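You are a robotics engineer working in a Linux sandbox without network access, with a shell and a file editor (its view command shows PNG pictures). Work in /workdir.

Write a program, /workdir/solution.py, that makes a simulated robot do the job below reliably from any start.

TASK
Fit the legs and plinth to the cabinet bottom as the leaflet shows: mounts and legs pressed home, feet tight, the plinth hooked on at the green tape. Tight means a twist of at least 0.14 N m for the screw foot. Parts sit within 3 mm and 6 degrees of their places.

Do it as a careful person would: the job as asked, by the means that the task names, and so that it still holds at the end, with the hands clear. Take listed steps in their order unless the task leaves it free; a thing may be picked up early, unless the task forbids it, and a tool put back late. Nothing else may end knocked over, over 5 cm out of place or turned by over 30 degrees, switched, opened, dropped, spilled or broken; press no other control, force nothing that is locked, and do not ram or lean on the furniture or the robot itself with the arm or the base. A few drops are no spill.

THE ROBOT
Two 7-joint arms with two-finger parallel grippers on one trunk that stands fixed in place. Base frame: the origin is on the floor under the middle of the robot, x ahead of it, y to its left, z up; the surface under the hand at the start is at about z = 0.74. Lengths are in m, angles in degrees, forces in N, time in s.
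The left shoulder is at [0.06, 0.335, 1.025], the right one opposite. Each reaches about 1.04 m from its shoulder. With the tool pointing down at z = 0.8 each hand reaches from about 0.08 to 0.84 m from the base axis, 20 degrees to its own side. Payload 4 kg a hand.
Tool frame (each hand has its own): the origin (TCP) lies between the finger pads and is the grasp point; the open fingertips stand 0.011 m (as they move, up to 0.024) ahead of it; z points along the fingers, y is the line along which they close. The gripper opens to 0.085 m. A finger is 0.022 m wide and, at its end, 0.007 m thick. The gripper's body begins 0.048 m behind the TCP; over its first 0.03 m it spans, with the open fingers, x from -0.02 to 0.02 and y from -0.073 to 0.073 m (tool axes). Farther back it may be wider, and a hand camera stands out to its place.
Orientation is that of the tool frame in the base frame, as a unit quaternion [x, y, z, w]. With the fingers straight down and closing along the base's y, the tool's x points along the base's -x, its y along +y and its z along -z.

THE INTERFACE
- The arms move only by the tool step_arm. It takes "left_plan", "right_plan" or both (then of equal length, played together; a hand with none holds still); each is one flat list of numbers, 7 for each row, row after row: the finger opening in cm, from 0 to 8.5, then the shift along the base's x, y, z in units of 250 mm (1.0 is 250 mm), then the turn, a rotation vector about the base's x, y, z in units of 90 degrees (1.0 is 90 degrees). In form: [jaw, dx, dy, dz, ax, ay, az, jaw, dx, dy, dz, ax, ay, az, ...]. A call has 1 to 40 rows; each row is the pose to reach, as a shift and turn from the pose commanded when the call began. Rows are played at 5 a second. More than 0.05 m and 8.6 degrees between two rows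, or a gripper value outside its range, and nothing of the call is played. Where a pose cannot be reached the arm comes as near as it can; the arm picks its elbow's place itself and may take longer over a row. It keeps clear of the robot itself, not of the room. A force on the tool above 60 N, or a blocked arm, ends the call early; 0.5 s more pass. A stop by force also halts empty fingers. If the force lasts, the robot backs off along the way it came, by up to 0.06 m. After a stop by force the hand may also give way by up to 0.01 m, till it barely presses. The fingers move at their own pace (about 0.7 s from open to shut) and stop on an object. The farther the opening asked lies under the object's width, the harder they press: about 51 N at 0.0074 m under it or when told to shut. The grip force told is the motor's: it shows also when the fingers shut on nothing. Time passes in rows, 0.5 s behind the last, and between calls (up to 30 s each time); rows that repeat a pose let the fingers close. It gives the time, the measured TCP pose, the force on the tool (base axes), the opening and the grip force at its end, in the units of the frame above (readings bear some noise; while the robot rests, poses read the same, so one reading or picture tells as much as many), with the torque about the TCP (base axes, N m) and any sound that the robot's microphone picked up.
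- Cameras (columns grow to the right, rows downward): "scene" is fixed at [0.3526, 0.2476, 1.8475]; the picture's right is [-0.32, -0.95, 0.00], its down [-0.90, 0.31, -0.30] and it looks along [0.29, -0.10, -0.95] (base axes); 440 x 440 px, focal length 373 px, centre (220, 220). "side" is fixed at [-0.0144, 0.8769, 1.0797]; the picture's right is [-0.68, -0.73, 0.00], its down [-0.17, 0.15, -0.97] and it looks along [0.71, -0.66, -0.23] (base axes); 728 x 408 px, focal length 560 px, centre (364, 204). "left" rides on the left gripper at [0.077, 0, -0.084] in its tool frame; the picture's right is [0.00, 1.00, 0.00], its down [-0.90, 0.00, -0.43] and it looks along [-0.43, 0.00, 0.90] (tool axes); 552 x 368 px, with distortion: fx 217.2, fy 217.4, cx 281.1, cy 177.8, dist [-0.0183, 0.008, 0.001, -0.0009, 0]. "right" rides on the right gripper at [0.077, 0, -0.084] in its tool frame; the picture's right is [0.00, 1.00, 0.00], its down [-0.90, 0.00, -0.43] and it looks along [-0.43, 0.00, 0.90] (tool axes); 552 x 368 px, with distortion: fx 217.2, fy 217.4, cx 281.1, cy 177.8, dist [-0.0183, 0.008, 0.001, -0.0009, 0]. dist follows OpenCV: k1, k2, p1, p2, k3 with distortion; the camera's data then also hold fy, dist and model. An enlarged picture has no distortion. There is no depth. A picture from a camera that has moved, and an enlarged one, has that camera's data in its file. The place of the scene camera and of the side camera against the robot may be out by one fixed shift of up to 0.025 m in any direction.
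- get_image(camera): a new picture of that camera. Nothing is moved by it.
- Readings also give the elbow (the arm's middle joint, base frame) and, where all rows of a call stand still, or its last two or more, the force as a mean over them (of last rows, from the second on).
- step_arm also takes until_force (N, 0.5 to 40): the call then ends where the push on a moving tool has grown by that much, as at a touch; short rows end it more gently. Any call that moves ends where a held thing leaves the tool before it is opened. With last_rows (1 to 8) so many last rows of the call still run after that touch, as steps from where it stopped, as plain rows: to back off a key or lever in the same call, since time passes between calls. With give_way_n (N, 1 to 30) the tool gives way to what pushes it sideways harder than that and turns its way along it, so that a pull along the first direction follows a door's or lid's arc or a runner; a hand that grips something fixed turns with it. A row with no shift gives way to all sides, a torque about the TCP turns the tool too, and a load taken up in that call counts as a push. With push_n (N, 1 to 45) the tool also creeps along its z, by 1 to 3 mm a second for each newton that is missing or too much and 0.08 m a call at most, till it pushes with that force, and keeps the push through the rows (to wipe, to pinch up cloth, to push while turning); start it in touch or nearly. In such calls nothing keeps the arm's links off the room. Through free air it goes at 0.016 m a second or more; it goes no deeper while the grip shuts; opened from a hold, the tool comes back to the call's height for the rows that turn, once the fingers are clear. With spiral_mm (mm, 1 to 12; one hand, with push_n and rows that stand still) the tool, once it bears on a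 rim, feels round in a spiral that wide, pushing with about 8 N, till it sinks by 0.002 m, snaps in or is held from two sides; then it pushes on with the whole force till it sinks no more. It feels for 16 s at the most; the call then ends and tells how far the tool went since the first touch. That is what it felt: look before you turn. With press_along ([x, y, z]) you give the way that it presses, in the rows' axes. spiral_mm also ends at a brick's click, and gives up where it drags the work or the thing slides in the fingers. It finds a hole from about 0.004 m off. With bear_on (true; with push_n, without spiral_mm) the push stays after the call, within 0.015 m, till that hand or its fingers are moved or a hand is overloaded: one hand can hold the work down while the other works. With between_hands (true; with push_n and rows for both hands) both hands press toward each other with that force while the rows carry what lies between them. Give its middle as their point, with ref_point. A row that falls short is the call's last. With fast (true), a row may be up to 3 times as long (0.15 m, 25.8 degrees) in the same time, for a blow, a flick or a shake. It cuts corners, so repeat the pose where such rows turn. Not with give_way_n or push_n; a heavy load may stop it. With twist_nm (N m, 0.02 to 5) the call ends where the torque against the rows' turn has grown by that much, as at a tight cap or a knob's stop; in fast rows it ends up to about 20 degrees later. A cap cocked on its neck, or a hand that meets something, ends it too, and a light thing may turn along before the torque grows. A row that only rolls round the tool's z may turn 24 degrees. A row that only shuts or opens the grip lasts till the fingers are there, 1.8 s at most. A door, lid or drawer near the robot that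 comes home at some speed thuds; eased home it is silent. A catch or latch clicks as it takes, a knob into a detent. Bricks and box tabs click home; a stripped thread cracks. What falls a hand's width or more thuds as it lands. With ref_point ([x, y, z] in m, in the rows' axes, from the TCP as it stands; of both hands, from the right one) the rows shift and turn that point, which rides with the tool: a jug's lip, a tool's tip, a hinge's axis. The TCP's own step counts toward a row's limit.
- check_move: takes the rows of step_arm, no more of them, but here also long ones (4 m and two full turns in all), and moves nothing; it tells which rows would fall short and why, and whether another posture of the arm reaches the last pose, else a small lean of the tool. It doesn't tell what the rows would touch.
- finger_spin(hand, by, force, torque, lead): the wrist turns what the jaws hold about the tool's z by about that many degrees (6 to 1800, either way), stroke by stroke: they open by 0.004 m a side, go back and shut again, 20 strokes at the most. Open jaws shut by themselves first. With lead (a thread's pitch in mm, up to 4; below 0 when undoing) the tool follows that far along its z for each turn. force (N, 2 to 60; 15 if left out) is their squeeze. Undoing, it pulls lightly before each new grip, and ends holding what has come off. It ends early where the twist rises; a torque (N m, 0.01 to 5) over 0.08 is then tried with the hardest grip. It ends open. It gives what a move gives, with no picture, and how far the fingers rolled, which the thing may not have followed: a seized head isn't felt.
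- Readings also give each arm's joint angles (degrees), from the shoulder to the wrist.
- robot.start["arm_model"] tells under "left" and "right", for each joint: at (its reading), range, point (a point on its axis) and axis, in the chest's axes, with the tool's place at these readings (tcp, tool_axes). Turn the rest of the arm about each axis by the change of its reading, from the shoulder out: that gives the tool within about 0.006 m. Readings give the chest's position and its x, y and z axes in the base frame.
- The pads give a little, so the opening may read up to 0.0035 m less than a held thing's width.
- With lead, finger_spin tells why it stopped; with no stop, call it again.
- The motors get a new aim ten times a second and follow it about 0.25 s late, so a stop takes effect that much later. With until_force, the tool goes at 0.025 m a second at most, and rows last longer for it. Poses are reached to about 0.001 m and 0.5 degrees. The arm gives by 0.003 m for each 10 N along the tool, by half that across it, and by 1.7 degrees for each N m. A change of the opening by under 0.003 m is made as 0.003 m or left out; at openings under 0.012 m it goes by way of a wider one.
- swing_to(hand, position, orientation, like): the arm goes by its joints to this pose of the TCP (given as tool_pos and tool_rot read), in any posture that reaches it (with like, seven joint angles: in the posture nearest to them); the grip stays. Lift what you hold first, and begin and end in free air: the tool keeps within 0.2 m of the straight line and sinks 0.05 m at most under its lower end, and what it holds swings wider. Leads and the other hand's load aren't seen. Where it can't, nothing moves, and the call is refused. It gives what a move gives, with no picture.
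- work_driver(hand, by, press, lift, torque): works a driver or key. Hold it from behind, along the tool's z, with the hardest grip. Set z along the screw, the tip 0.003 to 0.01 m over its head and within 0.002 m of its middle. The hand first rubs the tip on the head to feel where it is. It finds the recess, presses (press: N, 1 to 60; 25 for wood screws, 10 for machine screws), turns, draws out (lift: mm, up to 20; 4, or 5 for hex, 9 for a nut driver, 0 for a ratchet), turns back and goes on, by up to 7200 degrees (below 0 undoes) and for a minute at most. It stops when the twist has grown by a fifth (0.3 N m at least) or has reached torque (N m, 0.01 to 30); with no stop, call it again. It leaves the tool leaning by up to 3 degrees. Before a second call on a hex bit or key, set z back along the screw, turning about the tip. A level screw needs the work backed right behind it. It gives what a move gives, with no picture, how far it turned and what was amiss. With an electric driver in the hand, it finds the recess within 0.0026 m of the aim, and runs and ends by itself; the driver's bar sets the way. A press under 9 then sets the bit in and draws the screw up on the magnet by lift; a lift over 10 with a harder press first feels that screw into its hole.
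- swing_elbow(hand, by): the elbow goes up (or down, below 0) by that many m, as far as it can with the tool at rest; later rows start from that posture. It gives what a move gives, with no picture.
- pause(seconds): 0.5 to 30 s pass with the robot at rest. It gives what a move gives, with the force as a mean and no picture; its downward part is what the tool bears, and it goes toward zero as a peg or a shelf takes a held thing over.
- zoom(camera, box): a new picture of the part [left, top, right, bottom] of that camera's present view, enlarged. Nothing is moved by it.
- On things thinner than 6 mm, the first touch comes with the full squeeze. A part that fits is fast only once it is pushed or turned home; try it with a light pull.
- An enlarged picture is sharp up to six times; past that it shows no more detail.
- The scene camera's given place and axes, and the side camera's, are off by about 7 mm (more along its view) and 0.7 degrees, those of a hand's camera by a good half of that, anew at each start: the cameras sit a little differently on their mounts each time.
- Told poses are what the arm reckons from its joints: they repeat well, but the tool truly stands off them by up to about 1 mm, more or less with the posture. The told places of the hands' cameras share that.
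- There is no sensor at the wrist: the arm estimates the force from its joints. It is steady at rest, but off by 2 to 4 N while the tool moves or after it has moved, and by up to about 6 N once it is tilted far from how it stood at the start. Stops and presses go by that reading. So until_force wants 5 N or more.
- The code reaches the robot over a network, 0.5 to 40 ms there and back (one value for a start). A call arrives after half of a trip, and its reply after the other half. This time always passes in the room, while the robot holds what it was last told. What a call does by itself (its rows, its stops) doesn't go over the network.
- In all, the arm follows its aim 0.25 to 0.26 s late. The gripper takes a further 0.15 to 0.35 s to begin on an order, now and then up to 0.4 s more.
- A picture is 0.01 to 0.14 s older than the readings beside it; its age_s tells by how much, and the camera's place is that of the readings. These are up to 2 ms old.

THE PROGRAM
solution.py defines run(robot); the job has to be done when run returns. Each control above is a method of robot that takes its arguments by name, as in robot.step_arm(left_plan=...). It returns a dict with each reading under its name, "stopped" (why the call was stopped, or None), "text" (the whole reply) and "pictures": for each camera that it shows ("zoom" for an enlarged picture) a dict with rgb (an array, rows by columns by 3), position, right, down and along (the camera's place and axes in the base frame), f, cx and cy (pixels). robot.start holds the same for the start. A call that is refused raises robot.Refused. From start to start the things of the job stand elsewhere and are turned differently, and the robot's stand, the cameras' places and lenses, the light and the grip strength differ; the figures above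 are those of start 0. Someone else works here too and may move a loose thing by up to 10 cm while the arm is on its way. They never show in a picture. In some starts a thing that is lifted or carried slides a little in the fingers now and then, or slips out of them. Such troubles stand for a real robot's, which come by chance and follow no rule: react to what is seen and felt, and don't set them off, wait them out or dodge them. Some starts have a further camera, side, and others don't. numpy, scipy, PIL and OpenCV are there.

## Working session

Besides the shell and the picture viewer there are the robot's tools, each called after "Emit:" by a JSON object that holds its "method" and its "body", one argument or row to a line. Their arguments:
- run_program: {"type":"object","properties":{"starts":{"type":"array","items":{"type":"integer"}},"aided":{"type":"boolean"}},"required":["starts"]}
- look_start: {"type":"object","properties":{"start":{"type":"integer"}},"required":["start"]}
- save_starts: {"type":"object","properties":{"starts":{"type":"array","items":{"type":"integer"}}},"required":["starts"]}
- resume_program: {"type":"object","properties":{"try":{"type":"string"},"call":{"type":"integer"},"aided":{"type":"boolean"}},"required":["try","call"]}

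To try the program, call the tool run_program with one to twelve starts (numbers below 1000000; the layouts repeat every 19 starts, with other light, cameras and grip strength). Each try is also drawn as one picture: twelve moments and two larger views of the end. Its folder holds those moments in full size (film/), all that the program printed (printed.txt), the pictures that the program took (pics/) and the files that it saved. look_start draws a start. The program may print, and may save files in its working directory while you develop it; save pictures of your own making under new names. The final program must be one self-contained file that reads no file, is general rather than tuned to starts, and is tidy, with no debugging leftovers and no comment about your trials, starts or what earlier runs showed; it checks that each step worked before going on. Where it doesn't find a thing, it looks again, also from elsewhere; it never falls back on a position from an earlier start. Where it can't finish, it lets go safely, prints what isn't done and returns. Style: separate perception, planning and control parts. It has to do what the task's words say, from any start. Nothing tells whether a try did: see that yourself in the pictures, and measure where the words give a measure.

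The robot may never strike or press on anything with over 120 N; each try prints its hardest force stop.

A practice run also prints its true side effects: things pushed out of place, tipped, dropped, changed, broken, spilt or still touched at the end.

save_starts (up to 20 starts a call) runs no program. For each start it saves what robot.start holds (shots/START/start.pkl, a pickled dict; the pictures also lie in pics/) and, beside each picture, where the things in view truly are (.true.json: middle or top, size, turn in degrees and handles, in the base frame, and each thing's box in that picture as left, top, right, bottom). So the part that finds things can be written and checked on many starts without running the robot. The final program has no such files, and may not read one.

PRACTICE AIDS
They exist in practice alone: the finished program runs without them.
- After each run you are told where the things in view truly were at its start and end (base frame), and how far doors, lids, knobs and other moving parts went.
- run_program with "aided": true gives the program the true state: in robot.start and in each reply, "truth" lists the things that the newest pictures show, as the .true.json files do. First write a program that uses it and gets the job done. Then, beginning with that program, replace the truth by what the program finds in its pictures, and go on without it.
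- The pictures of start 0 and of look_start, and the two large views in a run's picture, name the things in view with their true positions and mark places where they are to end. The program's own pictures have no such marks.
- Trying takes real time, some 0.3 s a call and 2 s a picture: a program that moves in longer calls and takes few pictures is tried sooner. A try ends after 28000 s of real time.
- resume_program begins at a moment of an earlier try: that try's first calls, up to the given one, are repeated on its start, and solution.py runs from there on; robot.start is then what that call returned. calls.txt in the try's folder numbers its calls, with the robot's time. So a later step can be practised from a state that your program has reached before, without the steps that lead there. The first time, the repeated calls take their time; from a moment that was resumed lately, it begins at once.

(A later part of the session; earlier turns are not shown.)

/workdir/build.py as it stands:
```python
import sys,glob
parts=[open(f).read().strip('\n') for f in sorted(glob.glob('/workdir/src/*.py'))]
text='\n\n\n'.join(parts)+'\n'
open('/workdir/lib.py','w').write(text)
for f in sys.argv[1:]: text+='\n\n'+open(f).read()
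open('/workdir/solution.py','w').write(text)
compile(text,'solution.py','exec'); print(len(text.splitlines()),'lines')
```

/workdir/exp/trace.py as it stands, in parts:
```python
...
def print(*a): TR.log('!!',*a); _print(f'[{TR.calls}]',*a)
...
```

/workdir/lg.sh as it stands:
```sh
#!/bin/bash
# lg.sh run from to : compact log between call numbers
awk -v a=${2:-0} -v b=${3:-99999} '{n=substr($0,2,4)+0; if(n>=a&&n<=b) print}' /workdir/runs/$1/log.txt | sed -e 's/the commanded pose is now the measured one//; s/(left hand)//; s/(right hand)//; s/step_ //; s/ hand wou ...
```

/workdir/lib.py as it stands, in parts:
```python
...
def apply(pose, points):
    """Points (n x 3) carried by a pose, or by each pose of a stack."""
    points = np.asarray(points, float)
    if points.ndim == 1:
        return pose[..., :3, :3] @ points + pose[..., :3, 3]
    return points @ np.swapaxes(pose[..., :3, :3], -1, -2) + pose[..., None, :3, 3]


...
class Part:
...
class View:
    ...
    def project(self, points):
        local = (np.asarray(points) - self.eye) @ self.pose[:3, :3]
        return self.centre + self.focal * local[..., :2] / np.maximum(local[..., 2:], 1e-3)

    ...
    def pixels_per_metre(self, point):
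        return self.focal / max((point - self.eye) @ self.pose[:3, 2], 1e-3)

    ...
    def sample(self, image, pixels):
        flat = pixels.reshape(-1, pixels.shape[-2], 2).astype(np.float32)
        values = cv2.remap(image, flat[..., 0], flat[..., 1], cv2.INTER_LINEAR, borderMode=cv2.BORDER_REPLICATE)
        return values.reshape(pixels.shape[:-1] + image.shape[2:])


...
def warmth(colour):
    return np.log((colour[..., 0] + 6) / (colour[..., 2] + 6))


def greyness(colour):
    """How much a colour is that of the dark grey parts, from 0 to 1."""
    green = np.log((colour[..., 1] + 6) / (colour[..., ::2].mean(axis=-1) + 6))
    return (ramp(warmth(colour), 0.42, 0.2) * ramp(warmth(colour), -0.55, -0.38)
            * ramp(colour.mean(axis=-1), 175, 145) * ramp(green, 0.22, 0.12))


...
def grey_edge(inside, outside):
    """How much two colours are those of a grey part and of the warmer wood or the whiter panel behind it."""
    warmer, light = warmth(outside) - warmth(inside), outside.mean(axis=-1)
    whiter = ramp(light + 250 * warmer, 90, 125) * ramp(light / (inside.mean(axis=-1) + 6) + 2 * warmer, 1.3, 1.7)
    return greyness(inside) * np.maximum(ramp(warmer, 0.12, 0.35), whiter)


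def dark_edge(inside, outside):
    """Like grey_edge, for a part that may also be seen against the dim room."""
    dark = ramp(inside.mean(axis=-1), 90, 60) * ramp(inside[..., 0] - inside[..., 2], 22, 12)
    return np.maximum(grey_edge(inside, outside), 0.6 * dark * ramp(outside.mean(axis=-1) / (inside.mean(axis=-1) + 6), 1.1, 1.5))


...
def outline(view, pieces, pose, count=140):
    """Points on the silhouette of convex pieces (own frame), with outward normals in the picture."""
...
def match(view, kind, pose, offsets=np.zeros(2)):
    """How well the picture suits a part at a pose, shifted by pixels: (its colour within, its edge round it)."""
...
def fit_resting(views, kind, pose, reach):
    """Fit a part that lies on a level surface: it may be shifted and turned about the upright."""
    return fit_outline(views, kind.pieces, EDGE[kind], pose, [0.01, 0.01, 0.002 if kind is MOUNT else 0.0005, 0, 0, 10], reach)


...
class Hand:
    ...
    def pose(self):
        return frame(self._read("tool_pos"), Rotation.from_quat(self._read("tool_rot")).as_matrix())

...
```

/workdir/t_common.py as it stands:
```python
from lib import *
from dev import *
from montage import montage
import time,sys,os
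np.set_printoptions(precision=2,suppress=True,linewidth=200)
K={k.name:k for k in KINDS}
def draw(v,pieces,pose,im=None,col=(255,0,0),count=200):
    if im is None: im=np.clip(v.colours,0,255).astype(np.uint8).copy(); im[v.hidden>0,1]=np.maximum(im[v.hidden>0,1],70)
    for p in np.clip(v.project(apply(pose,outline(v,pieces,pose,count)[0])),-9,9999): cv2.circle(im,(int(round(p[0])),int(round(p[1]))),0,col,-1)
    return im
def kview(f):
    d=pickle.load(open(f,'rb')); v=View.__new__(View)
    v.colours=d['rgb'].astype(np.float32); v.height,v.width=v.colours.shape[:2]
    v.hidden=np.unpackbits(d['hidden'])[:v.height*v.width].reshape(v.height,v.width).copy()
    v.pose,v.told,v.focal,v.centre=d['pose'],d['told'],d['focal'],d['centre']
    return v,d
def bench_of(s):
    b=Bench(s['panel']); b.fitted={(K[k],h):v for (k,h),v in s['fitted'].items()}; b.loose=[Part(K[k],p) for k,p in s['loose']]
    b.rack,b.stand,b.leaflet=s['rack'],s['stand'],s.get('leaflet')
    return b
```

```bash
cd /workdir && cat src/20_camera.py src/35_bench.py
```

```text
# ======================================================================================
# Perception
# ======================================================================================

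CAMERA_IN_TOOL = frame([0.0771, 0, -0.0843], turn(Y, -25.5) @ turn(UP, 90))
WOOD, WHITE = np.array([150, 123, 90]), 227


def camera_pose(picture):
    axes = np.column_stack([picture["right"], picture["down"], picture["along"]])
    return frame(picture["position"], Rotation.from_matrix(axes).as_matrix())


def balanced(rgb, balance):
    """Colours after the gains for red, green and blue, with overexposed channels filled in."""
    colours, clipped = np.asarray(rgb, np.float32) * np.float32(balance), np.asarray(rgb) > 250
    brightest = np.maximum(colours.max(axis=2), np.float32(WHITE) * clipped.all(axis=2))
    return np.where(clipped, brightest[..., None], colours)


class View:
    """One undistorted picture together with the pose of the camera that took it, as told and as corrected."""

    def __init__(self, picture, told, correction=np.eye(4)):
        self.colours = cv2.GaussianBlur(np.asarray(picture["rgb"], np.float32), (0, 0), 0.7)
        self.height, self.width = self.colours.shape[:2]
        self.hidden = np.zeros((self.height, self.width), np.uint8)
        self.told, self.pose = told, told @ correction
        self.focal = float(picture["f"])
        self.centre = np.array([picture["cx"], picture["cy"]]) - 0.5

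    @property
    def eye(self):
        return self.pose[:3, 3]

    def project(self, points):
        local = (np.asarray(points) - self.eye) @ self.pose[:3, :3]
        return self.centre + self.focal * local[..., :2] / np.maximum(local[..., 2:], 1e-3)

    def on_level(self, pixels, z):
        """Where the rays through the pixels meet the level plane at height z."""
        flat = (np.asarray(pixels, float) - self.centre) / self.focal
        rays = np.concatenate([flat, np.ones_like(flat[..., :1])], axis=-1) @ self.pose[:3, :3].T
        return self.eye + rays * (z - self.eye[2]) / np.minimum(rays[..., 2:], -1e-3)

    def pixels_per_metre(self, point):
        return self.focal / max((point - self.eye) @ self.pose[:3, 2], 1e-3)

    def scale_on(self, z):
        """Pixels per metre in the picture's middle, for things at height z."""
        return self.pixels_per_metre(self.on_level([self.width / 2, self.height / 2], z))

    def over(self, level):
        """Mask of the pixels that show a level rectangle."""
        pixels = np.dstack(np.meshgrid(np.arange(0, self.width, 2), np.arange(0, self.height, 2)))
        inside = level.holds(self.on_level(pixels, level.height))
        return cv2.resize(inside.astype(np.uint8), (self.width, self.height), interpolation=cv2.INTER_NEAREST)

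    def contains(self, pixels, border=0):
        return np.all((pixels >= border) & (pixels <= np.array([self.width, self.height]) - 1 - border), axis=-1)

    def cover(self, pieces, pose):
        """Mask of the pixels that convex pieces at a pose cover."""
        mask = np.zeros_like(self.hidden)
        for points in (apply(pose, vertices) for vertices in pieces):
            points = points[(points - self.eye) @ self.pose[:3, 2] > 0.02]
            if len(points) > 2:
                pixels = np.clip(self.project(points), -20000, 20000)
                cv2.fillConvexPoly(mask, np.round(pixels[hull_of(pixels)] * 8).astype(np.int32), 1, shift=3)
        return mask

    def hide(self, pieces, pose, border=0.0015):
        """Rule out the pixels that these pieces cover, with a border (metres) round them."""
        size = 2 * int(min(border * self.pixels_per_metre(pose[:3, 3]), 15) + 3) + 1
        self.hidden |= cv2.dilate(self.cover(pieces, pose), cv2.getStructuringElement(cv2.MORPH_ELLIPSE, (size, size)))

    def shows(self, pixels):
        return self.contains(pixels, 4) & (self.sample(self.hidden, pixels) == 0)

    def sample(self, image, pixels):
        flat = pixels.reshape(-1, pixels.shape[-2], 2).astype(np.float32)
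        values = cv2.remap(image, flat[..., 0], flat[..., 1], cv2.INTER_LINEAR, borderMode=cv2.BORDER_REPLICATE)
        return values.reshape(pixels.shape[:-1] + image.shape[2:])


def hole_pixels(view, z):
    """Middles of the dark round spots of a hole's size that lie in a white surface at height z."""
    blue = np.ascontiguousarray(view.colours[..., 2])
    nearest = view.focal / max(view.eye[2] - z, 0.05)
    window = np.ones((int(2 * HOLE_RADIUS * nearest * 1.6) | 1,) * 2, np.uint8)
    ground = cv2.morphologyEx(blue, cv2.MORPH_CLOSE, window)
    count, labels, stats, _ = cv2.connectedComponentsWithStats((blue < 0.68 * ground).astype(np.uint8))
    found = []
    for label in np.nonzero(stats[:, 4] >= 10)[0]:
        left, top, wide, high, area = stats[label]
        if label == 0 or area < 0.55 * wide * high or max(wide, high) > len(window):
            continue
        middle = view.on_level([left + (wide - 1) / 2, top + (high - 1) / 2], z)
        rim = view.project(middle + circle(HOLE_RADIUS, 0))
        ring = view.project(middle + circle(2 * HOLE_RADIUS, 0))
        if not (view.contains(ring).all() and 0.6 < area / cv2.contourArea(rim.astype(np.float32)) < 1.5):
            continue
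        around = view.sample(view.colours, ring)
        white = np.median(around, axis=0)
        if white[2] < 0.68 * white[0] or white[2] < 90 or around[:, 2].min() < 0.75 * white[2]:
            continue
        rows, columns = np.nonzero(cv2.dilate((labels == label).astype(np.uint8), np.ones((5, 5), np.uint8)))
        weights = np.clip((0.85 - blue[rows, columns] / white[2]) / 0.3, 0, 1)
        found.append(np.average(np.column_stack([columns, rows]), axis=0, weights=weights))
    return np.array(found).reshape(-1, 2)


def colour_balance(picture):
    """Gains for red, green and blue that give the table's wood, the warmest thing in view, a standard colour."""
    view = View(picture, camera_pose(picture))
    colours = view.colours[view.over(WORK_AREA) > 0]
    return WOOD / np.median(colours[warmth(colours) > np.percentile(warmth(colours), 90) - 0.2], axis=0)


def match_holes(view, panel, reach):
    """(hole number, pixel) for the holes seen within reach of where the panel's pose puts them."""
    pixels = hole_pixels(view, panel[2, 3])
    if not len(pixels):
        return []
    misses = np.linalg.norm(apply(panel, HOLES)[:, None] - view.on_level(pixels, panel[2, 3]), axis=2)
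    return [(hole, pixels[row.argmin()]) for hole, row in enumerate(misses) if row.min() < reach]


def calibrate(views, panel, camera_spread, panel_spread, landmarks=()):
    """Correct a camera's pose on its mount, and the panel's pose, so that all seen holes agree.

    The spreads are how far each may be off: (shift, turn in degrees). Landmarks are pairs of
    points: where one should lie in the told camera's frame, and where the camera sees it.
    """
    sightings = [(view, hole, pixel) for view in views for hole, pixel in match_holes(view, panel, 0.06)]
    if len(sightings) < 3:
        raise Trouble("the panel's holes are not seen")
    spread = np.array([camera_spread[0]] * 3 + [np.radians(camera_spread[1])] * 3
                      + [panel_spread[0]] * 3 + [np.radians(panel_spread[1])])

    def poses(x):
        return nudge(x[:6]), panel @ nudge([*x[6:9], 0, 0, x[9]])

    def misses(scaled):
        correction, moved = poses(scaled * spread)
        errors = []
        for view, hole, pixel in sightings:
            local = apply(inverse(view.told @ correction) @ moved, HOLES[hole])
            errors.append(local[:2] - local[2] * (pixel - view.centre) / view.focal)
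        near = [apply(correction, seen) - due for due, seen in landmarks]
        return np.concatenate([np.ravel(errors) / 0.0005, np.ravel(near) / 0.0001, scaled])

    solution = least_squares(misses, np.zeros(10), loss="soft_l1", f_scale=2.0)
    return poses(solution.x * spread)
class Bench:
    """What is known of the table: the panel, the parts fitted to it, the loose parts and the fixtures."""

    def __init__(self, panel):
        self.panel = panel
        self.fitted = {}
        self.loose = []
        self.doubts = []
        self.table = self.rack = self.stand = self.leaflet = None

    def seat(self, kind, hole):
        return self.panel @ frame(HOLES[hole]) @ SEATS[kind]

    def record(self, kind, hole, pose=None):
        """Note a part as being on the panel: on its seat, or at the pose where it was measured."""
        self.fitted[kind, hole] = inverse(self.panel) @ (self.seat(kind, hole) if pose is None else pose)

    def part_at(self, kind, hole):
        return Part(kind, self.panel @ self.fitted[kind, hole])

    @contextlib.contextmanager
    def loosened(self, kind, hole):
        """Count a fitted part as loose for a while, so that it can be gripped."""
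        part = self.part_at(kind, hole)
        del self.fitted[kind, hole]
        self.loose.append(part)
        try:
            yield part
        finally:
            self.loose = [other for other in self.loose if other is not part]
            self.record(kind, hole, part.pose)

    def parts(self, without=None, but_hole=None):
        """All known parts, save one loose part or those at one hole."""
        fitted = [self.part_at(kind, hole) for kind, hole in self.fitted if hole != but_hole or kind is PLINTH]
        return [part for part in self.loose if part is not without] + fitted

    def surfaces(self):
        return [(TABLE, self.panel), (PANEL, self.panel)]

    def things(self, without=None, but_hole=None):
        """(solid, pose) of all that stands on the table or the panel, save one loose part or those at one hole."""
        solids = [(solid, part.pose) for part in self.parts(without, but_hole) for solid in part.kind.solids]
        fixtures = (RACK, self.rack), (PLINTH_STAND, self.stand), (LEAFLET, self.leaflet)
        return solids + [(solid, pose) for solid, pose in fixtures if pose is not None]

    def forget(self, part):
        self.loose.remove(part)
        self.doubts.append(part.middle)

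    def doubted(self, part):
        """Whether a part lies at a place where a close look has shown none."""
        return any(np.linalg.norm(part.middle - place) < 0.02 for place in self.doubts)

    def missing(self, *kinds):
        return sum(kind.count for kind in kinds) - sum(part.kind in kinds and not self.doubted(part) for part in self.parts())

    def station(self, hole):
        """Points round a hole, and round the top of what stands in it."""
        top = max([0] + [self.part_at(*place).vertices[:, 2].max() - self.panel[2, 3] for place in self.fitted if place[1] == hole])
        return apply(self.panel, HOLES[hole] + np.vstack([circle(0.018, top, 12), circle(0.02, 0, 4)]))

    def hide_known(self, view):
        hide_parts(view, self.parts())
        if self.leaflet is not None:
            view.hide([LEAFLET_FACE], self.leaflet)

    def survey(self, view):
        """Find the panel and everything loose afresh in a view of the whole table.

        A part that was measured from all round is kept as long as the view agrees. One that was
        known and is now seen nowhere is taken to lie hidden where it was.
        """
        panel = find_panel(view, self.panel[2, 3], [self.panel])
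        earlier, self.panel = self.loose, panel
        self.loose = [part for part in earlier if part.circled and np.min(match(view, part.kind, part.pose)) > 0.6]
        self.table = find_table(view, panel)
        self.leaflet = find_leaflet(view, panel) if self.leaflet is None else self.leaflet
        self.hide_known(view)
        plinth = find_plinth(view, view.over(self.table), panel) if self.missing(PLINTH) else None
        if plinth:
            self.loose.append(plinth)
            self.stand = plinth.pose
            view.hide([BOARD.vertices], plinth.pose, 0)
        self.gather(view, earlier)
        rack = find_rack(view, [part for part in self.loose if part.kind is MOUNT])
        self.rack = self.rack if rack is None else rack
        for part in earlier:
            if self.missing(part.kind) and all(np.linalg.norm(part.middle - new.middle) > 0.03 for new in self.loose):
                self.loose.append(part)

    def gather(self, view, earlier=()):
        """Add the missing small parts that a view shows, trying first the ways in which parts are laid out."""
        area = view.over(self.table)
        view.hidden |= 1 - cv2.erode(area, disc(2))
        for family, ways in itertools.product(((CLIP,), (MOUNT, LEG, FOOT)), ("laid_out", "rests")):
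            choices = [(kind, rest) for kind in family if self.missing(kind) for rest in getattr(kind, ways)]
            hidden = view.hidden.copy()
            found = find_parts(view, area, choices, self.panel) if choices else []
            view.hidden = hidden
            for part in sorted(found, key=lambda part: (not any(map(part.is_like, earlier)), -part.support)):
                if self.missing(part.kind):
                    self.loose.append(part)
                    hide_parts(view, [part], 0)

    def sight(self, view, hole):
        """Shift the panel to where a close view shows one hole or what stands in it; False if that is not seen."""
        pieces = [apply(self.fitted[kind, hole], piece) for kind in (MOUNT, LEG, FOOT) if (kind, hole) in self.fitted
                  for piece in kind.pieces]
        if pieces:
            clips = [self.part_at(CLIP, hole)] if (CLIP, hole) in self.fitted else []
            hide_others(view, self.parts(but_hole=hole) + clips, Part(LEG, self.seat(LEG, hole)), 0.002)
            fit = fit_outline([view], pieces, grey_edge, self.panel, [0.005, 0.005, 0, 0, 0, 0], 0.008)
            seen = fit.pose if fit.support > 0.6 and fit.seen > 0.2 else None
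        else:
            pixel = dict(match_holes(view, self.panel, 0.02)).get(hole)
            seen = None if pixel is None else shifted(
                self.panel, view.on_level(pixel, self.panel[2, 3]) - apply(self.panel, HOLES[hole]))
        if seen is not None:
            self.panel = seen
        return seen is not None
```

```bash
cd /workdir && python3 build.py >/dev/null && cat > t_81.py <<'E'
from t_plan import *
f=sys.argv[1]
v,d=kview(f); k=K[d['kind']]; p=Part(k,d['believed'])
pts,n=outline(v,k.pieces,p.pose,40); px=v.project(apply(p.pose,pts)); gap=0.0025*v.pixels_per_metre(p.pose[:3,3])*n
i,o=v.sample(v.colours,px-gap),v.sample(v.colours,px+gap)
for a,b,q in zip(i,o,px): print(q.round(),a.round(),b.round(),'warm %.2f %.2f grey %.2f edge %.2f dark %.2f'%(warmth(a),warmth(b),greyness(a),grey_edge(a,b),dark_edge(a,b)))
print(match(v,k,p.pose), fit_resting([v],k,p.pose,0.008))
E
python3 t_81.py runs/029_start81/k0867_refind.pkl
```

```text
[344. 269.] [48. 50. 52.] [162. 134.  99.] warm -0.07 0.47 grey 1.00 edge 1.00 dark 1.00
[321. 279.] [ 9. 10.  8.] [155. 126.  94.] warm 0.07 0.48 grey 1.00 edge 1.00 dark 1.00
[296. 283.] [10. 11.  9.] [168. 142. 108.] warm 0.06 0.42 grey 1.00 edge 1.00 dark 1.00
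[271. 284.] [11. 10. 10.] [171. 145. 110.] warm 0.04 0.43 grey 1.00 edge 1.00 dark 1.00
[245. 282.] [10.  8.  9.] [167. 140. 107.] warm 0.07 0.43 grey 1.00 edge 1.00 dark 1.00
[221. 276.] [47. 50. 52.] [151. 122.  90.] warm -0.09 0.49 grey 1.00 edge 1.00 dark 1.00
[200. 262.] [57. 59. 62.] [161. 134.  99.] warm -0.08 0.46 grey 1.00 edge 1.00 dark 1.00
[200. 237.] [34. 29. 21.] [96. 70. 50.] warm 0.39 0.59 grey 0.14 edge 0.14 dark 0.55
[349. 223.] [31. 26. 21.] [166. 138. 102.] warm 0.31 0.46 grey 0.49 edge 0.49 dark 0.60
[350. 249.] [56. 56. 60.] [167. 139. 103.] warm -0.06 0.46 grey 1.00 edge 1.00 dark 1.00
[371. 197.] [46. 48. 52.] [151. 121.  87.] warm -0.10 0.53 grey 1.00 edge 1.00 dark 1.00
[352. 213.] [43. 36. 30.] [165. 137. 100.] warm 0.33 0.48 grey 0.42 edge 0.42 dark 0.49
[182. 201.] [43. 44. 47.] [138. 110.  79.] warm -0.08 0.53 grey 1.00 edge 1.00 dark 1.00
[174. 178.] [39. 37. 36.] [129. 106.  78.] warm 0.07 0.48 grey 1.00 edge 1.00 dark 1.00
[176. 153.] [37. 31. 23.] [112.  92.  67.] warm 0.39 0.49 grey 0.12 edge 0.08 dark 0.48
[187. 131.] [28. 22. 15.] [96. 78. 54.] warm 0.48 0.53 grey 0.00 edge 0.00 dark 0.54
[208. 117.] [24. 20. 13.] [105.  85.  60.] warm 0.48 0.52 grey 0.00 edge 0.00 dark 0.60
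[232. 109.] [25. 19. 12.] [107.  87.  60.] warm 0.52 0.54 grey 0.00 edge 0.00 dark 0.56
[257. 106.] [25. 20. 13.] [110.  88.  62.] warm 0.49 0.53 grey 0.00 edge 0.00 dark 0.60
[283. 105.] [26. 20. 14.] [102.  81.  57.] warm 0.46 0.54 grey 0.00 edge 0.00 dark 0.60
[308. 108.] [25. 21. 15.] [96. 76. 54.] warm 0.38 0.54 grey 0.17 edge 0.12 dark 0.60
[333. 114.] [26. 20. 16.] [94. 76. 54.] warm 0.38 0.52 grey 0.20 edge 0.11 dark 0.60
[355. 125.] [29. 24. 18.] [93. 75. 54.] warm 0.38 0.50 grey 0.19 edge 0.08 dark 0.60
[372. 143.] [32. 26. 19.] [105.  87.  64.] warm 0.42 0.45 grey 0.00 edge 0.00 dark 0.53
[375. 168.] [45. 44. 45.] [121.  99.  74.] warm 0.01 0.46 grey 1.00 edge 1.00 dark 1.00
(np.float32(0.56238157), np.float32(0.56238157)) Fit(pose=array([[-1.  ,  0.05, -0.01,  0.72],
       [ 0.05,  1.  ,  0.01, -0.24],
       [ 0.01,  0.01, -1.  ,  0.77],
       [ 0.  ,  0.  ,  0.  ,  1.  ]]), support=np.float64(0.5340909090909091), seen=np.float64(1.0))
```

```bash
cd /workdir && ls *.py; ls runs | tr '\n' ' ' | cut -c1-3000; for t in refind sight seated tumbled0 survey search held; do echo $t $(ls runs/02[0-9]*/k*_$t.pkl 2>/dev/null | wc -l); done; cat t_seat.py | head -40; cat t_plan.py | head -40; cat dry.sh
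```

```text
build.py
dev.py
e.py
ed.py
lib.py
lib_old.py
montage.py
solution.py
t_81.py
t_cal.py
t_carry.py
t_clip.py
t_common.py
t_dbg.py
t_dry.py
t_end.py
t_far.py
t_find.py
t_fing.py
t_held.py
t_plan.py
t_refind.py
t_seat.py
t_tab.py
t_x.py
002_start0 003_start0 004_start0 005_start1 005_start2 005_start3 006_start10 006_start13 006_start14 006_start16 006_start17 006_start7 007_start0 008_start0 009_start0 010_start0 011_start0 012_start0 013_start0 014_start0 014_start1 015_start1 015_start13 015_start15 015_start16 015_start17 015_start18 015_start2 015_start3 015_start5 015_start6 015_start7 015_start9 017_start0 017_start1 017_start2 018_start0 018_start1 018_start10 018_start11 018_start12 018_start14 018_start15 018_start2 018_start4 018_start7 018_start8 018_start9 019_start2 020_start2 021_start14 022_start8 023_start41 023_start43 023_start44 023_start46 023_start48 023_start49 023_start50 023_start51 023_start52 023_start54 023_start55 023_start56 024_start44 025_start57 025_start58 025_start59 025_start60 025_start61 025_start62 025_start63 025_start64 025_start65 025_start66 026_start48 026_start49 026_start67 026_start68 026_start69 026_start70 026_start71 026_start72 027_start69 028_start58 028_start62 028_start65 028_start73 028_start74 028_start75 028_start76 028_start77 028_start78 028_start79 029_start80 029_start81 029_start82 029_start83 029_start84 029_start85 029_start86 029_start87 029_start88 029_start89 029_start90 029_start91 
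refind 1446
sight 1168
seated 306
tumbled0 190
survey 407
search 1175
held 845
from t_common import *
import glob
def true_clip(d,seat):
    T=[t for t in d['truth'] if t['name']=='plinth clip']
    if not T: return None
    t=min(T,key=lambda t:np.linalg.norm(np.array(t['centre'])-seat[:3,3]))
    return t if np.linalg.norm(np.array(t['centre'])-seat[:3,3])<.03 else None
n=0;E=[]
for f in sorted(sum([glob.glob(f'runs/{a}*/k*_seated.pkl') for a in sys.argv[1:]],[])):
    v,d=kview(f)
    seat=d['believed']; p=find_seated(v,K[d['kind']],seat); n+=1
    if d['kind']!='clip':
        if p is None: print(f[5:-11],d['kind'],None)
        continue
    t=true_clip(d,seat)
    e=None if p is None or t is None else wrapped(heading(p[:3,0])-t['yaw'])
    if e is not None: E.append(e)
    if e is None or abs(e)>1.3: print(f[5:-11],'none' if p is None else 'found',e,t and t['yaw'], 'elev %.0f'%(90-angle_between(v.eye-seat[:3,3],UP)),'az %.0f'%wrapped(heading(v.eye-seat[:3,3])-heading(seat[:3,0])))
print(n,len(E),np.std(E))
from t_common import *
import time,sys
KIND={'leg mount':MOUNT,'cabinet leg':LEG,'screw foot':FOOT,'plinth clip':CLIP,'plinth board':PLINTH}
def true_part(t):
    k=KIND[t['name']]; c=np.array(t['centre'])
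    if k is PLINTH:
        R=turn(UP,t['yaw']+90); return Part(k,frame(c+R@[0,-0.005,-0.0625],R),1,True)
    R=turn(UP,t['yaw'])@turn(Y,t['tilt'])
    if k is CLIP: c=c-0.01*R[:,0]
    return Part(k,frame(c-R@k.middle,R),1,True)
def true_bench(T):
    pt=[t for t in T if 'panel' in t['name']][0]
    b=Bench(frame([*pt['centre'][:2],.758],turn(UP,pt['yaw']+90)))
    b.loose=[true_part(t) for t in T if t['name'] in KIND]
    return b
def arms_of(s):
    st=start(s); chest=frame(st['chest position'],np.array(st['chest axes']).T)
    return [ArmModel(st['arm_model'][h],chest) for h in('left','right')]
if __name__=='__main__':
  for k in KINDS: t=time.time(); print(k.name,len(grasps(k)[0]),'%.1f'%(time.time()-t))
  for s in map(int,sys.argv[1:]):
    b=true_bench(truth(s)); arms=arms_of(s); out=[]; t0=time.time()
    b.signs=[Block(apply(b.panel,[[0.18,-.2,0],[0.18,.2,0],[.4,.2,0],[.4,-.2,0]])[:,:2],.74,1.05)]
    for kind,holes in ((MOUNT,(1,3,0,2)),(LEG,(1,3,0,2)),(CLIP,(1,0)),(FOOT,(1,3,0,2)),(PLINTH,(0,))):
        for hole in holes:
            c=[p for p in b.loose if p.kind is kind]
            if not c: out.append('none'); b.record(kind,hole); continue
            p=c[0]; txt=kind.name[0]+str(hole)+':'
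            try:
                for _ in range(4):
                    m=plan_move(b,arms,p,b.seat(kind,hole))
                    txt+='%s%.1f/%.0f'%('LR'[m.arm],m.cost,angle_between(m.pick[:3,2],-UP))
                    if m.final: break
                    p.pose=m.destination; txt+='>'
            except Trouble as e: txt+='!!'
            b.loose.remove(p); b.record(kind,hole)
            if kind is FOOT:
                P=plan_strokes(b,arms,hole); txt+='(%s%d,%.0f)'%('LR'[P[0][0]],len(P[0][1])-1,angle_between(P[0][1][0][:3,2],-UP)) if P else '(!!)'
            out.append(txt)
    print(s,' '.join(out),'%.0fs'%(time.time()-t0),flush=True)
#!/bin/bash
cd /workdir; export OMP_NUM_THREADS=1 OPENBLAS_NUM_THREADS=1
printf '%s\n' "$@" | xargs -P2 -I{} sh -c 'python3 t_dry.py {} > /tmp/dry_{}.txt 2>&1'
for a in "$@"; do cut -c1-230 /tmp/dry_$a.txt; done
```

```bash
cd /workdir && W=220 ./lg.sh 029_start87 700 1077 | grep -v "twisted .* False" | head -120
```

```text
[ 700 1170.5] twisted 1.7 of 3 True true 2 total 1080 z 0.88 
[ 702 1173.3] l {'twist_nm': 0.27} [529.5 61.7 897. ] F [-0.2, 0.7, 0.7] M [-0.05, -0.2, 0.0] w 0.0549 | in row 3 : the torque grew by the amount asked; | 
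[ 704 1175.4] twisted 1.1 of 1 True true -0 total 1080 z 0.88 
[ 706 1178.2] l {'twist_nm': 0.27} [529.1 61.3 897.3] F [-0.1, -0.6, -0.3] M [0.19, -0.01, 0.07] w 0.0549 | in row 2 : the torque grew by the amount asked; | 
[ 708 1180.0] twisted 0.4 of 0 True true 1 total 1081 z 0.88 
[ 709 1181.8] === foot 2 attempt 0
[ 717 1189.0] survey panel err [ 0.5 -1.1 -1. ] yaw -2.24/-2.0 loose p f missing [0, 0, 0, 0, 0] leaflet True rack True
[ 717 1189.0] plan foot [ 834.2 -184.8 755.3] R cost 0.9 lean 45 w 0.0564 final True cpu 0.2
[ 723 1200.2] refind foot sup 1.17 moved [ 0.3 -0. 0.3] err [-0.5 -0.8 -0.4] tilt 0.0/0 yaw 33.4/-82.0
[ 731 1214.6] held foot shift [-0.1 0.6 -0.3] turn [0. 0. 0.] err [-0.2 -1.2 -2.5] tilt 0.2/0 yaw -170.4/36.0 | before err [-0.7 -0.8 -2.6] tilt 0.2/0 yaw -171.8/36.0
[ 732 1214.6] sight 2 True [-1.4 -0.4 -0. ] panel err [-0.9 -1.5 -1. ] yaw -2.24/-2.0
[ 744 1234.2] sight 2 True [1. 0.6 0. ] panel err [ 0.1 -0.9 -1. ] yaw -2.24/-2.0
[ 776 1321.3] l {'twist_nm': 0.27} [541.5 372.3 897.4] F [0.5, -0.2, 1.8] M [0.1, -0.09, 0.0] w 0.0435 | in row 7 : the held thing left the tool; | 
[ 778 1324.3] twisted 51.2 of 239 True true 68 total 909 z 0.892 
[ 779 1325.5] !! Trouble: the fingers did not find the part.
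[ 781 1329.1] === foot 2 attempt 1
[ 794 1343.5] sight 2 False [0. 0. 0.] panel err [ 1.3 -0.5 -9. ] yaw 30.79/31.0
[ 795 1343.5] seated foot off [ 0. 0. 13.] turn 0.0 err [ 2. 4.2 -0.7] tilt 0.0/2 yaw -125.4/-119.0
[ 800 1351.1] sight 2 False [0. 0. 0.] panel err [ 1.3 -0.5 -9. ] yaw 30.79/31.0
[ 808 1371.4] l {'twist_nm': 0.27} [485.9 315.4 908.2] F [-0.8, 0.5, -0.2] M [-0.1, -0.4, -0.04] w 0.0555 | in row 9 : the torque grew by the amount asked; | 
[ 810 1374.7] twisted 54.3 of 1442 True true 50 total 169 z 0.891 
[ 812 1377.4] l {'twist_nm': 0.27} [485. 314.8 909.5] F [2.7, 1.2, -0.9] M [-0.17, 0.03, -0.04] w 0.0561 | in row 2 : the torque grew by the amount asked; | 
[ 814 1379.3] twisted 3.4 of 1388 True true -0 total 169 z 0.891 
[ 816 1382.0] l {'twist_nm': 0.27} [486.1 315.1 909. ] F [0.0, 3.3, -0.3] M [-0.12, -0.29, -0.19] w 0.0555 | in row 2 : the torque grew by the amount asked; | 
[ 818 1383.9] twisted 2.7 of 1384 True true 0 total 169 z 0.891 
[ 820 1386.7] l {'twist_nm': 0.27} [486.8 316.6 908.8] F [2.3, 3.3, -1.3] M [0.0, -0.18, -0.12] w 0.0555 | in row 2 : the torque grew by the amount asked; | 
[ 822 1388.8] twisted 3.0 of 1381 True true 1 total 170 z 0.892 
[ 824 1391.5] l {'twist_nm': 0.27} [485.3 316.7 908.4] F [1.7, 1.1, -0.9] M [0.26, 0.04, -0.08] w 0.0552 | in row 2 : the torque grew by the amount asked; | 
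[ 826 1393.4] twisted 2.6 of 1379 True true -0 total 170 z 0.892 
[ 828 1396.1] l {'twist_nm': 0.27} [486.4 313.9 903.4] F [-0.3, 0.5, -4.2] M [-0.2, -0.23, -0.26] w 0.0549 | in row 2 : the torque grew by the amount asked; | 
[ 831 1399.3] twisted 2.9 of 1376 True true -3 total 167 z 0.88 
[ 833 1402.0] l {'twist_nm': 0.27} [486.2 315.3 908.6] F [3.7, 1.6, 1.1] M [-0.07, -0.1, -0.03] w 0.0549 | in row 2 : the torque grew by the amount asked; | 
[ 835 1403.9] twisted 2.6 of 1373 True true 2 total 169 z 0.88 
[ 837 1406.8] l {'twist_nm': 0.27} [486.2 315. 908.8] F [1.5, 1.4, -1.2] M [-0.05, -0.32, -0.08] w 0.0549 | in row 2 : the torque grew by the amount asked; | 
[ 839 1408.7] twisted 4.3 of 1371 True true 1 total 170 z 0.88 
[ 841 1411.5] l {'twist_nm': 0.27} [486.4 315.2 908.9] F [0.7, 3.1, -0.6] M [-0.2, -0.36, -0.35] w 0.0549 | in row 2 : the torque grew by the amount asked; | 
[ 843 1413.4] twisted 3.0 of 1366 True true -3 total 167 z 0.88 
[ 845 1416.2] l {'twist_nm': 0.27} [487. 315.3 908. ] F [2.2, 2.7, 0.7] M [-0.07, -0.11, -0.3] w 0.0549 | in row 3 : the torque grew by the amount asked; | 
[ 847 1418.1] twisted 5.8 of 1363 True true 1 total 168 z 0.88 
[ 849 1420.9] l {'twist_nm': 0.27} [486.9 314.9 908.4] F [2.3, 2.4, -1.0] M [-0.09, -0.34, -0.11] w 0.0549 | in row 3 : the torque grew by the amount asked; | 
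[ 851 1422.8] twisted 4.6 of 1358 True true 2 total 170 z 0.88 
[ 853 1425.7] l {'twist_nm': 0.27} [486.4 313.9 909.1] F [1.7, 0.1, 0.7] M [-0.04, -0.07, -0.2] w 0.0549 | in row 2 : the torque grew by the amount asked; | 
[ 855 1427.6] twisted 2.7 of 1353 True true -3 total 167 z 0.88 
[ 857 1429.9] l {'twist_nm': 0.27} [485.5 312.5 908.9] F [0.7, -0.8, 0.7] M [-0.24, -0.08, -0.09] w 0.0531 | in row 3 : the torque grew by the amount asked; | 
[ 859 1431.8] twisted 5.2 of 1350 True true -1 total 166 z 0.88 
[ 861 1434.8] l {'twist_nm': 0.27} [484.8 313.4 908.6] F [0.2, -1.1, -1.0] M [-0.17, 0.21, -0.23] w 0.0531 | in row 3 : the torque grew by the amount asked; | 
[ 863 1436.5] twisted 7.4 of 1345 True true 2 total 168 z 0.88 
[ 865 1439.3] l {'twist_nm': 0.27} [485.2 313.2 909. ] F [-0.8, -3.4, 0.6] M [0.09, -0.08, 0.07] w 0.0519 | in row 3 : the torque grew by the amount asked; | 
[ 867 1441.2] twisted 4.8 of 1338 True true -2 total 166 z 0.88 
[ 869 1444.0] l {'twist_nm': 0.27} [484.2 312.5 908.8] F [-1.7, -3.5, -0.5] M [-0.06, -0.14, -0.03] w 0.0507 | in row 3 : the torque grew by the amount asked; | 
[ 871 1446.5] twisted 6.7 of 1333 True true -0 total 166 z 0.88 
[ 873 1449.3] l {'twist_nm': 0.27} [486.9 315.9 908. ] F [0.9, 1.2, 0.2] M [-0.05, -0.12, -0.26] w 0.0543 | in row 2 : the torque grew by the amount asked; | 
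[ 875 1451.4] twisted 4.0 of 1326 True true 3 total 169 z 0.88 
[ 877 1454.1] l {'twist_nm': 0.27} [484.7 311.6 908.5] F [-0.3, -0.8, -0.2] M [-0.37, -0.15, -0.27] w 0.0504 | in row 2 : the torque grew by the amount asked; | 
[ 879 1456.2] twisted 4.4 of 1322 True true -1 total 168 z 0.88 
[ 881 1459.1] l {'twist_nm': 0.27} [484.5 311.4 908.8] F [-0.6, -1.1, -1.6] M [-0.28, -0.13, -0.21] w 0.0501 | in row 3 : the torque grew by the amount asked; | 
[ 883 1461.2] twisted 5.9 of 1318 True true -1 total 167 z 0.88 
[ 885 1464.1] l {'twist_nm': 0.27} [484. 312.6 908.2] F [-0.7, -1.3, 0.3] M [-0.19, -0.08, -0.26] w 0.0507 | in row 3 : the torque grew by the amount asked; | 
[ 887 1466.2] twisted 7.1 of 1312 True true 2 total 169 z 0.88 
[ 889 1468.9] l {'twist_nm': 0.27} [484.6 310.8 908.8] F [-0.1, -2.9, 1.8] M [-0.12, 0.16, -0.24] w 0.0495 | in row 2 : the torque grew by the amount asked; | 
[ 892 1472.0] twisted 4.0 of 1305 True true -2 total 167 z 0.88 
[ 894 1474.8] l {'twist_nm': 0.27} [484.9 312.9 908.8] F [-2.8, -0.7, 1.3] M [-0.27, -0.11, -0.11] w 0.0513 | in row 3 : the torque grew by the amount asked; | 
[ 896 1476.7] twisted 6.0 of 1301 True true 1 total 168 z 0.88 
[ 898 1479.8] l {'twist_nm': 0.27} [485. 312.1 908.7] F [0.3, -2.2, 0.8] M [-0.14, 0.03, -0.26] w 0.0507 | in row 3 : the torque grew by the amount asked; | 
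[ 900 1481.8] twisted 5.2 of 1295 True true -0 total 168 z 0.88 
[ 902 1484.7] l {'twist_nm': 0.27} [485.1 312.9 908.5] F [1.4, -2.1, 0.3] M [-0.25, -0.1, -0.2] w 0.0513 | in row 3 : the torque grew by the amount asked; | 
[ 904 1486.8] twisted 5.4 of 1290 True true 1 total 169 z 0.88 
[ 906 1489.7] l {'twist_nm': 0.27} [484.8 311.4 907.7] F [-1.9, -2.8, -1.0] M [-0.11, -0.3, -0.17] w 0.0501 | in row 3 : the torque grew by the amount asked; | 
[ 909 1492.8] twisted 5.2 of 1284 True true -3 total 166 z 0.88 
[ 911 1495.6] l {'twist_nm': 0.27} [483. 311. 909.2] F [-1.9, -1.2, 1.1] M [-0.27, -0.07, -0.19] w 0.0489 | in row 3 : the torque grew by the amount asked; | 
[ 913 1498.3] twisted 10.1 of 1279 True true 5 total 171 z 0.88 
[ 915 1501.0] l {'twist_nm': 0.27} [487.7 315.1 907.6] F [0.1, -2.8, -0.5] M [-0.11, -0.17, -0.37] w 0.0531 | in row 2 : the torque grew by the amount asked; | 
[ 917 1502.7] twisted 1.9 of 1269 True true -2 total 169 z 0.88 
[ 919 1505.6] l {'twist_nm': 0.27} [485. 311.3 908.5] F [-1.4, -3.5, 2.5] M [-0.18, -0.02, -0.2] w 0.0492 | in row 2 : the torque grew by the amount asked; | 
[ 922 1508.7] twisted 4.5 of 1267 True true -2 total 167 z 0.88 
[ 924 1511.5] l {'twist_nm': 0.27} [485.9 313.5 908.7] F [-0.8, -1.1, 0.4] M [-0.31, 0.01, -0.34] w 0.0516 | in row 2 : the torque grew by the amount asked; | 
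[ 926 1513.4] twisted 4.7 of 1263 True true 1 total 168 z 0.88 
[ 928 1516.2] l {'twist_nm': 0.27} [485.2 311.7 908.7] F [-1.4, -2.1, 0.4] M [-0.16, 0.03, -0.13] w 0.0501 | in row 3 : the torque grew by the amount asked; | 
[ 930 1518.0] twisted 4.4 of 1258 True true -1 total 167 z 0.88 
[ 932 1521.0] l {'twist_nm': 0.27} [483.3 311.3 908.4] F [-1.3, -2.3, -0.3] M [-0.14, 0.13, -0.23] w 0.0489 | in row 3 : the torque grew by the amount asked; | 
[ 934 1523.5] twisted 10.5 of 1253 True true 4 total 171 z 0.88 
[ 936 1526.2] l {'twist_nm': 0.27} [487.4 314.1 908.2] F [0.8, -1.8, -0.5] M [-0.1, -0.09, -0.16] w 0.0528 | in row 2 : the torque grew by the amount asked; | 
[ 938 1528.3] twisted 2.7 of 1243 True true -2 total 169 z 0.88 
[ 940 1531.2] l {'twist_nm': 0.27} [485.4 312. 908.1] F [-0.1, -0.8, 1.6] M [-0.13, 0.0, -0.3] w 0.0501 | in row 2 : the torque grew by the amount asked; | 
[ 942 1533.0] twisted 4.4 of 1240 True true -1 total 168 z 0.88 
[ 944 1535.6] l {'twist_nm': 0.27} [485.2 311.6 909.2] F [-1.4, -2.1, 1.9] M [-0.26, 0.12, -0.09] w 0.0495 | in row 3 : the torque grew by the amount asked; | 
[ 947 1538.7] twisted 5.0 of 1236 True true -1 total 167 z 0.88 
[ 949 1541.7] l {'twist_nm': 0.27} [482.8 312. 907.9] F [-0.8, -1.4, -1.4] M [0.03, -0.08, -0.06] w 0.048 | in row 3 : the torque grew by the amount asked; | 
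[ 951 1544.0] twisted 12.3 of 1231 True true 5 total 172 z 0.88 
[ 952 1545.8] !! Trouble: the fingers did not find the part.
[ 954 1549.5] === foot 2 attempt 2
[ 967 1563.4] sight 2 False [0. 0. 0.] panel err [ 0.1 -1.1 -1. ] yaw 13.31/13.0
[ 968 1563.4] seated foot off [0. 0. 0.6] turn -0.0 err [ 0.7 -0.8 -1.1] tilt 0.0/0 yaw -150.8/51.0
[ 973 1570.9] sight 2 True [ 0.1 0.5 -0. ] panel err [ 0.2 -0.5 -1. ] yaw 13.31/13.0
[ 977 1577.2] l {'twist_nm': 0.27} [494.6 332.8 898.5] F [0.2, -0.1, -0.6] M [0.06, -0.15, 0.24] w 0.0561 | in row 2 : the torque grew by the amount asked; | 
[ 979 1579.1] twisted 0.3 of 72 True true -0 total -0 z 0.88 
[ 981 1581.8] l {'twist_nm': 0.27} [494.9 333.1 897.4] F [0.9, 1.2, -0.2] M [-0.04, -0.12, 0.08] w 0.0555 | in row 2 : the torque grew by the amount asked; | 
[ 983 1583.6] twisted 0.3 of 71 True true -0 total -0 z 0.88 
[ 985 1586.4] l {'twist_nm': 0.27} [494.8 332.1 898. ] F [-0.1, 0.3, -0.5] M [-0.08, -0.3, 0.04] w 0.0555 | in row 2 : the torque grew by the amount asked; | 
[ 987 1588.3] twisted 0.3 of 71 True true -0 total -0 z 0.88 
[ 989 1591.0] l {'twist_nm': 0.48} [495. 333.4 898.4] F [-0.4, -0.5, -0.2] M [0.06, -0.39, 0.14] w 0.0555 | in row 2 : the torque grew by the amount asked; | 
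[ 991 1592.9] twisted 0.3 of 2 True true -0 total -0 z 0.88 FIRM
[ 992 1594.6] === plinth 0 attempt 0
[1000 1601.7] survey panel err [ 0.2 -1. -1. ] yaw 13.07/13.0 loose p missing [0, 0, 0, 0, 0] leaflet True rack True
[1005 1610.6] sight 1 True [0. 1.5 0. ] panel err [ 0.2 0.6 -1. ] yaw 13.07/13.0
[1006 1610.6] seated clip off [0. 0. 0.5] turn 29.8 err [-0.3 -0.4 -0.7] tilt 0.0/0 yaw -47.1/-47.0
[1006 1610.6] plan clip [731. 70.8 792.3] L cost 2.0 lean 45 w 0.0408 final True cpu 0.1
[1020 1632.0] sight 1 True [-0.1 -0.6 0. ] panel err [ 0.1 0. -1. ] yaw 13.07/13.0
[1021 1632.0] seated clip off [0. 0. 0.6] turn 1.2 err [-0.6 -1.2 -0.6] tilt 0.0/0 yaw -75.7/-76.0
[1029 1646.8] sight 0 True [ 0.2 -0.8 -0. ] panel err [ 0.3 -0.7 -1. ] yaw 13.07/13.0
[1030 1646.8] seated clip off [0. 0. 0.3] turn -23.3 err [-0.2 -0.6 -0.9] tilt 0.0/0 yaw -100.2/-100.0
[1030 1646.8] plan clip [565.6 31. 792.1] R cost 1.7 lean 45 w 0.0408 final True cpu 0.1
[1043 1665.9] sight 0 True [ 0. -0.4 -0. ] panel err [ 0.3 -1.1 -1. ] yaw 13.07/13.0
[1044 1665.9] seated clip off [0. 0. 0.2] turn 0.3 err [-0.2 -0.9 -1. ] tilt 0.0/0 yaw -76.7/-77.0
[1048 1670.2] refind plinth sup 0.96 moved [-0.6 -0.2 -0.2] err [-1.5 -1.9 -0.7] tilt 0.0/0 yaw -92.1/-92.0
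[1048 1670.2] plan plinth [ 633.3 -251.9 807.3] R cost 0.1 lean 15 w 0.016 final True cpu 0.0
[1052 1673.7] refind plinth sup 0.96 moved [ 0. 0.3 -0. ] err [-1.5 -1.5 -0.8] tilt 0.0/0 yaw -92.1/-92.0
[1059 1681.9] held plinth shift [-0. 0.7 0.5] turn [-0. -0. 0.1] err [-0.8 -1.1 -1.7] tilt 0.4/1 yaw -77.0/-77.0 | before err [-1. -0.5 -1.2] tilt 0.4/1 yaw -76.9/-77.0
[1060 1681.9] sight 0 True [-0.3 0.2 0. ] panel err [ 0. -0.9 -1. ] yaw 13.07/13.0
[1073 1706.5] sight 0 True [0.2 1.1 0. ] panel err [ 0.3 0.2 -1. ] yaw 13.07/13.0
```

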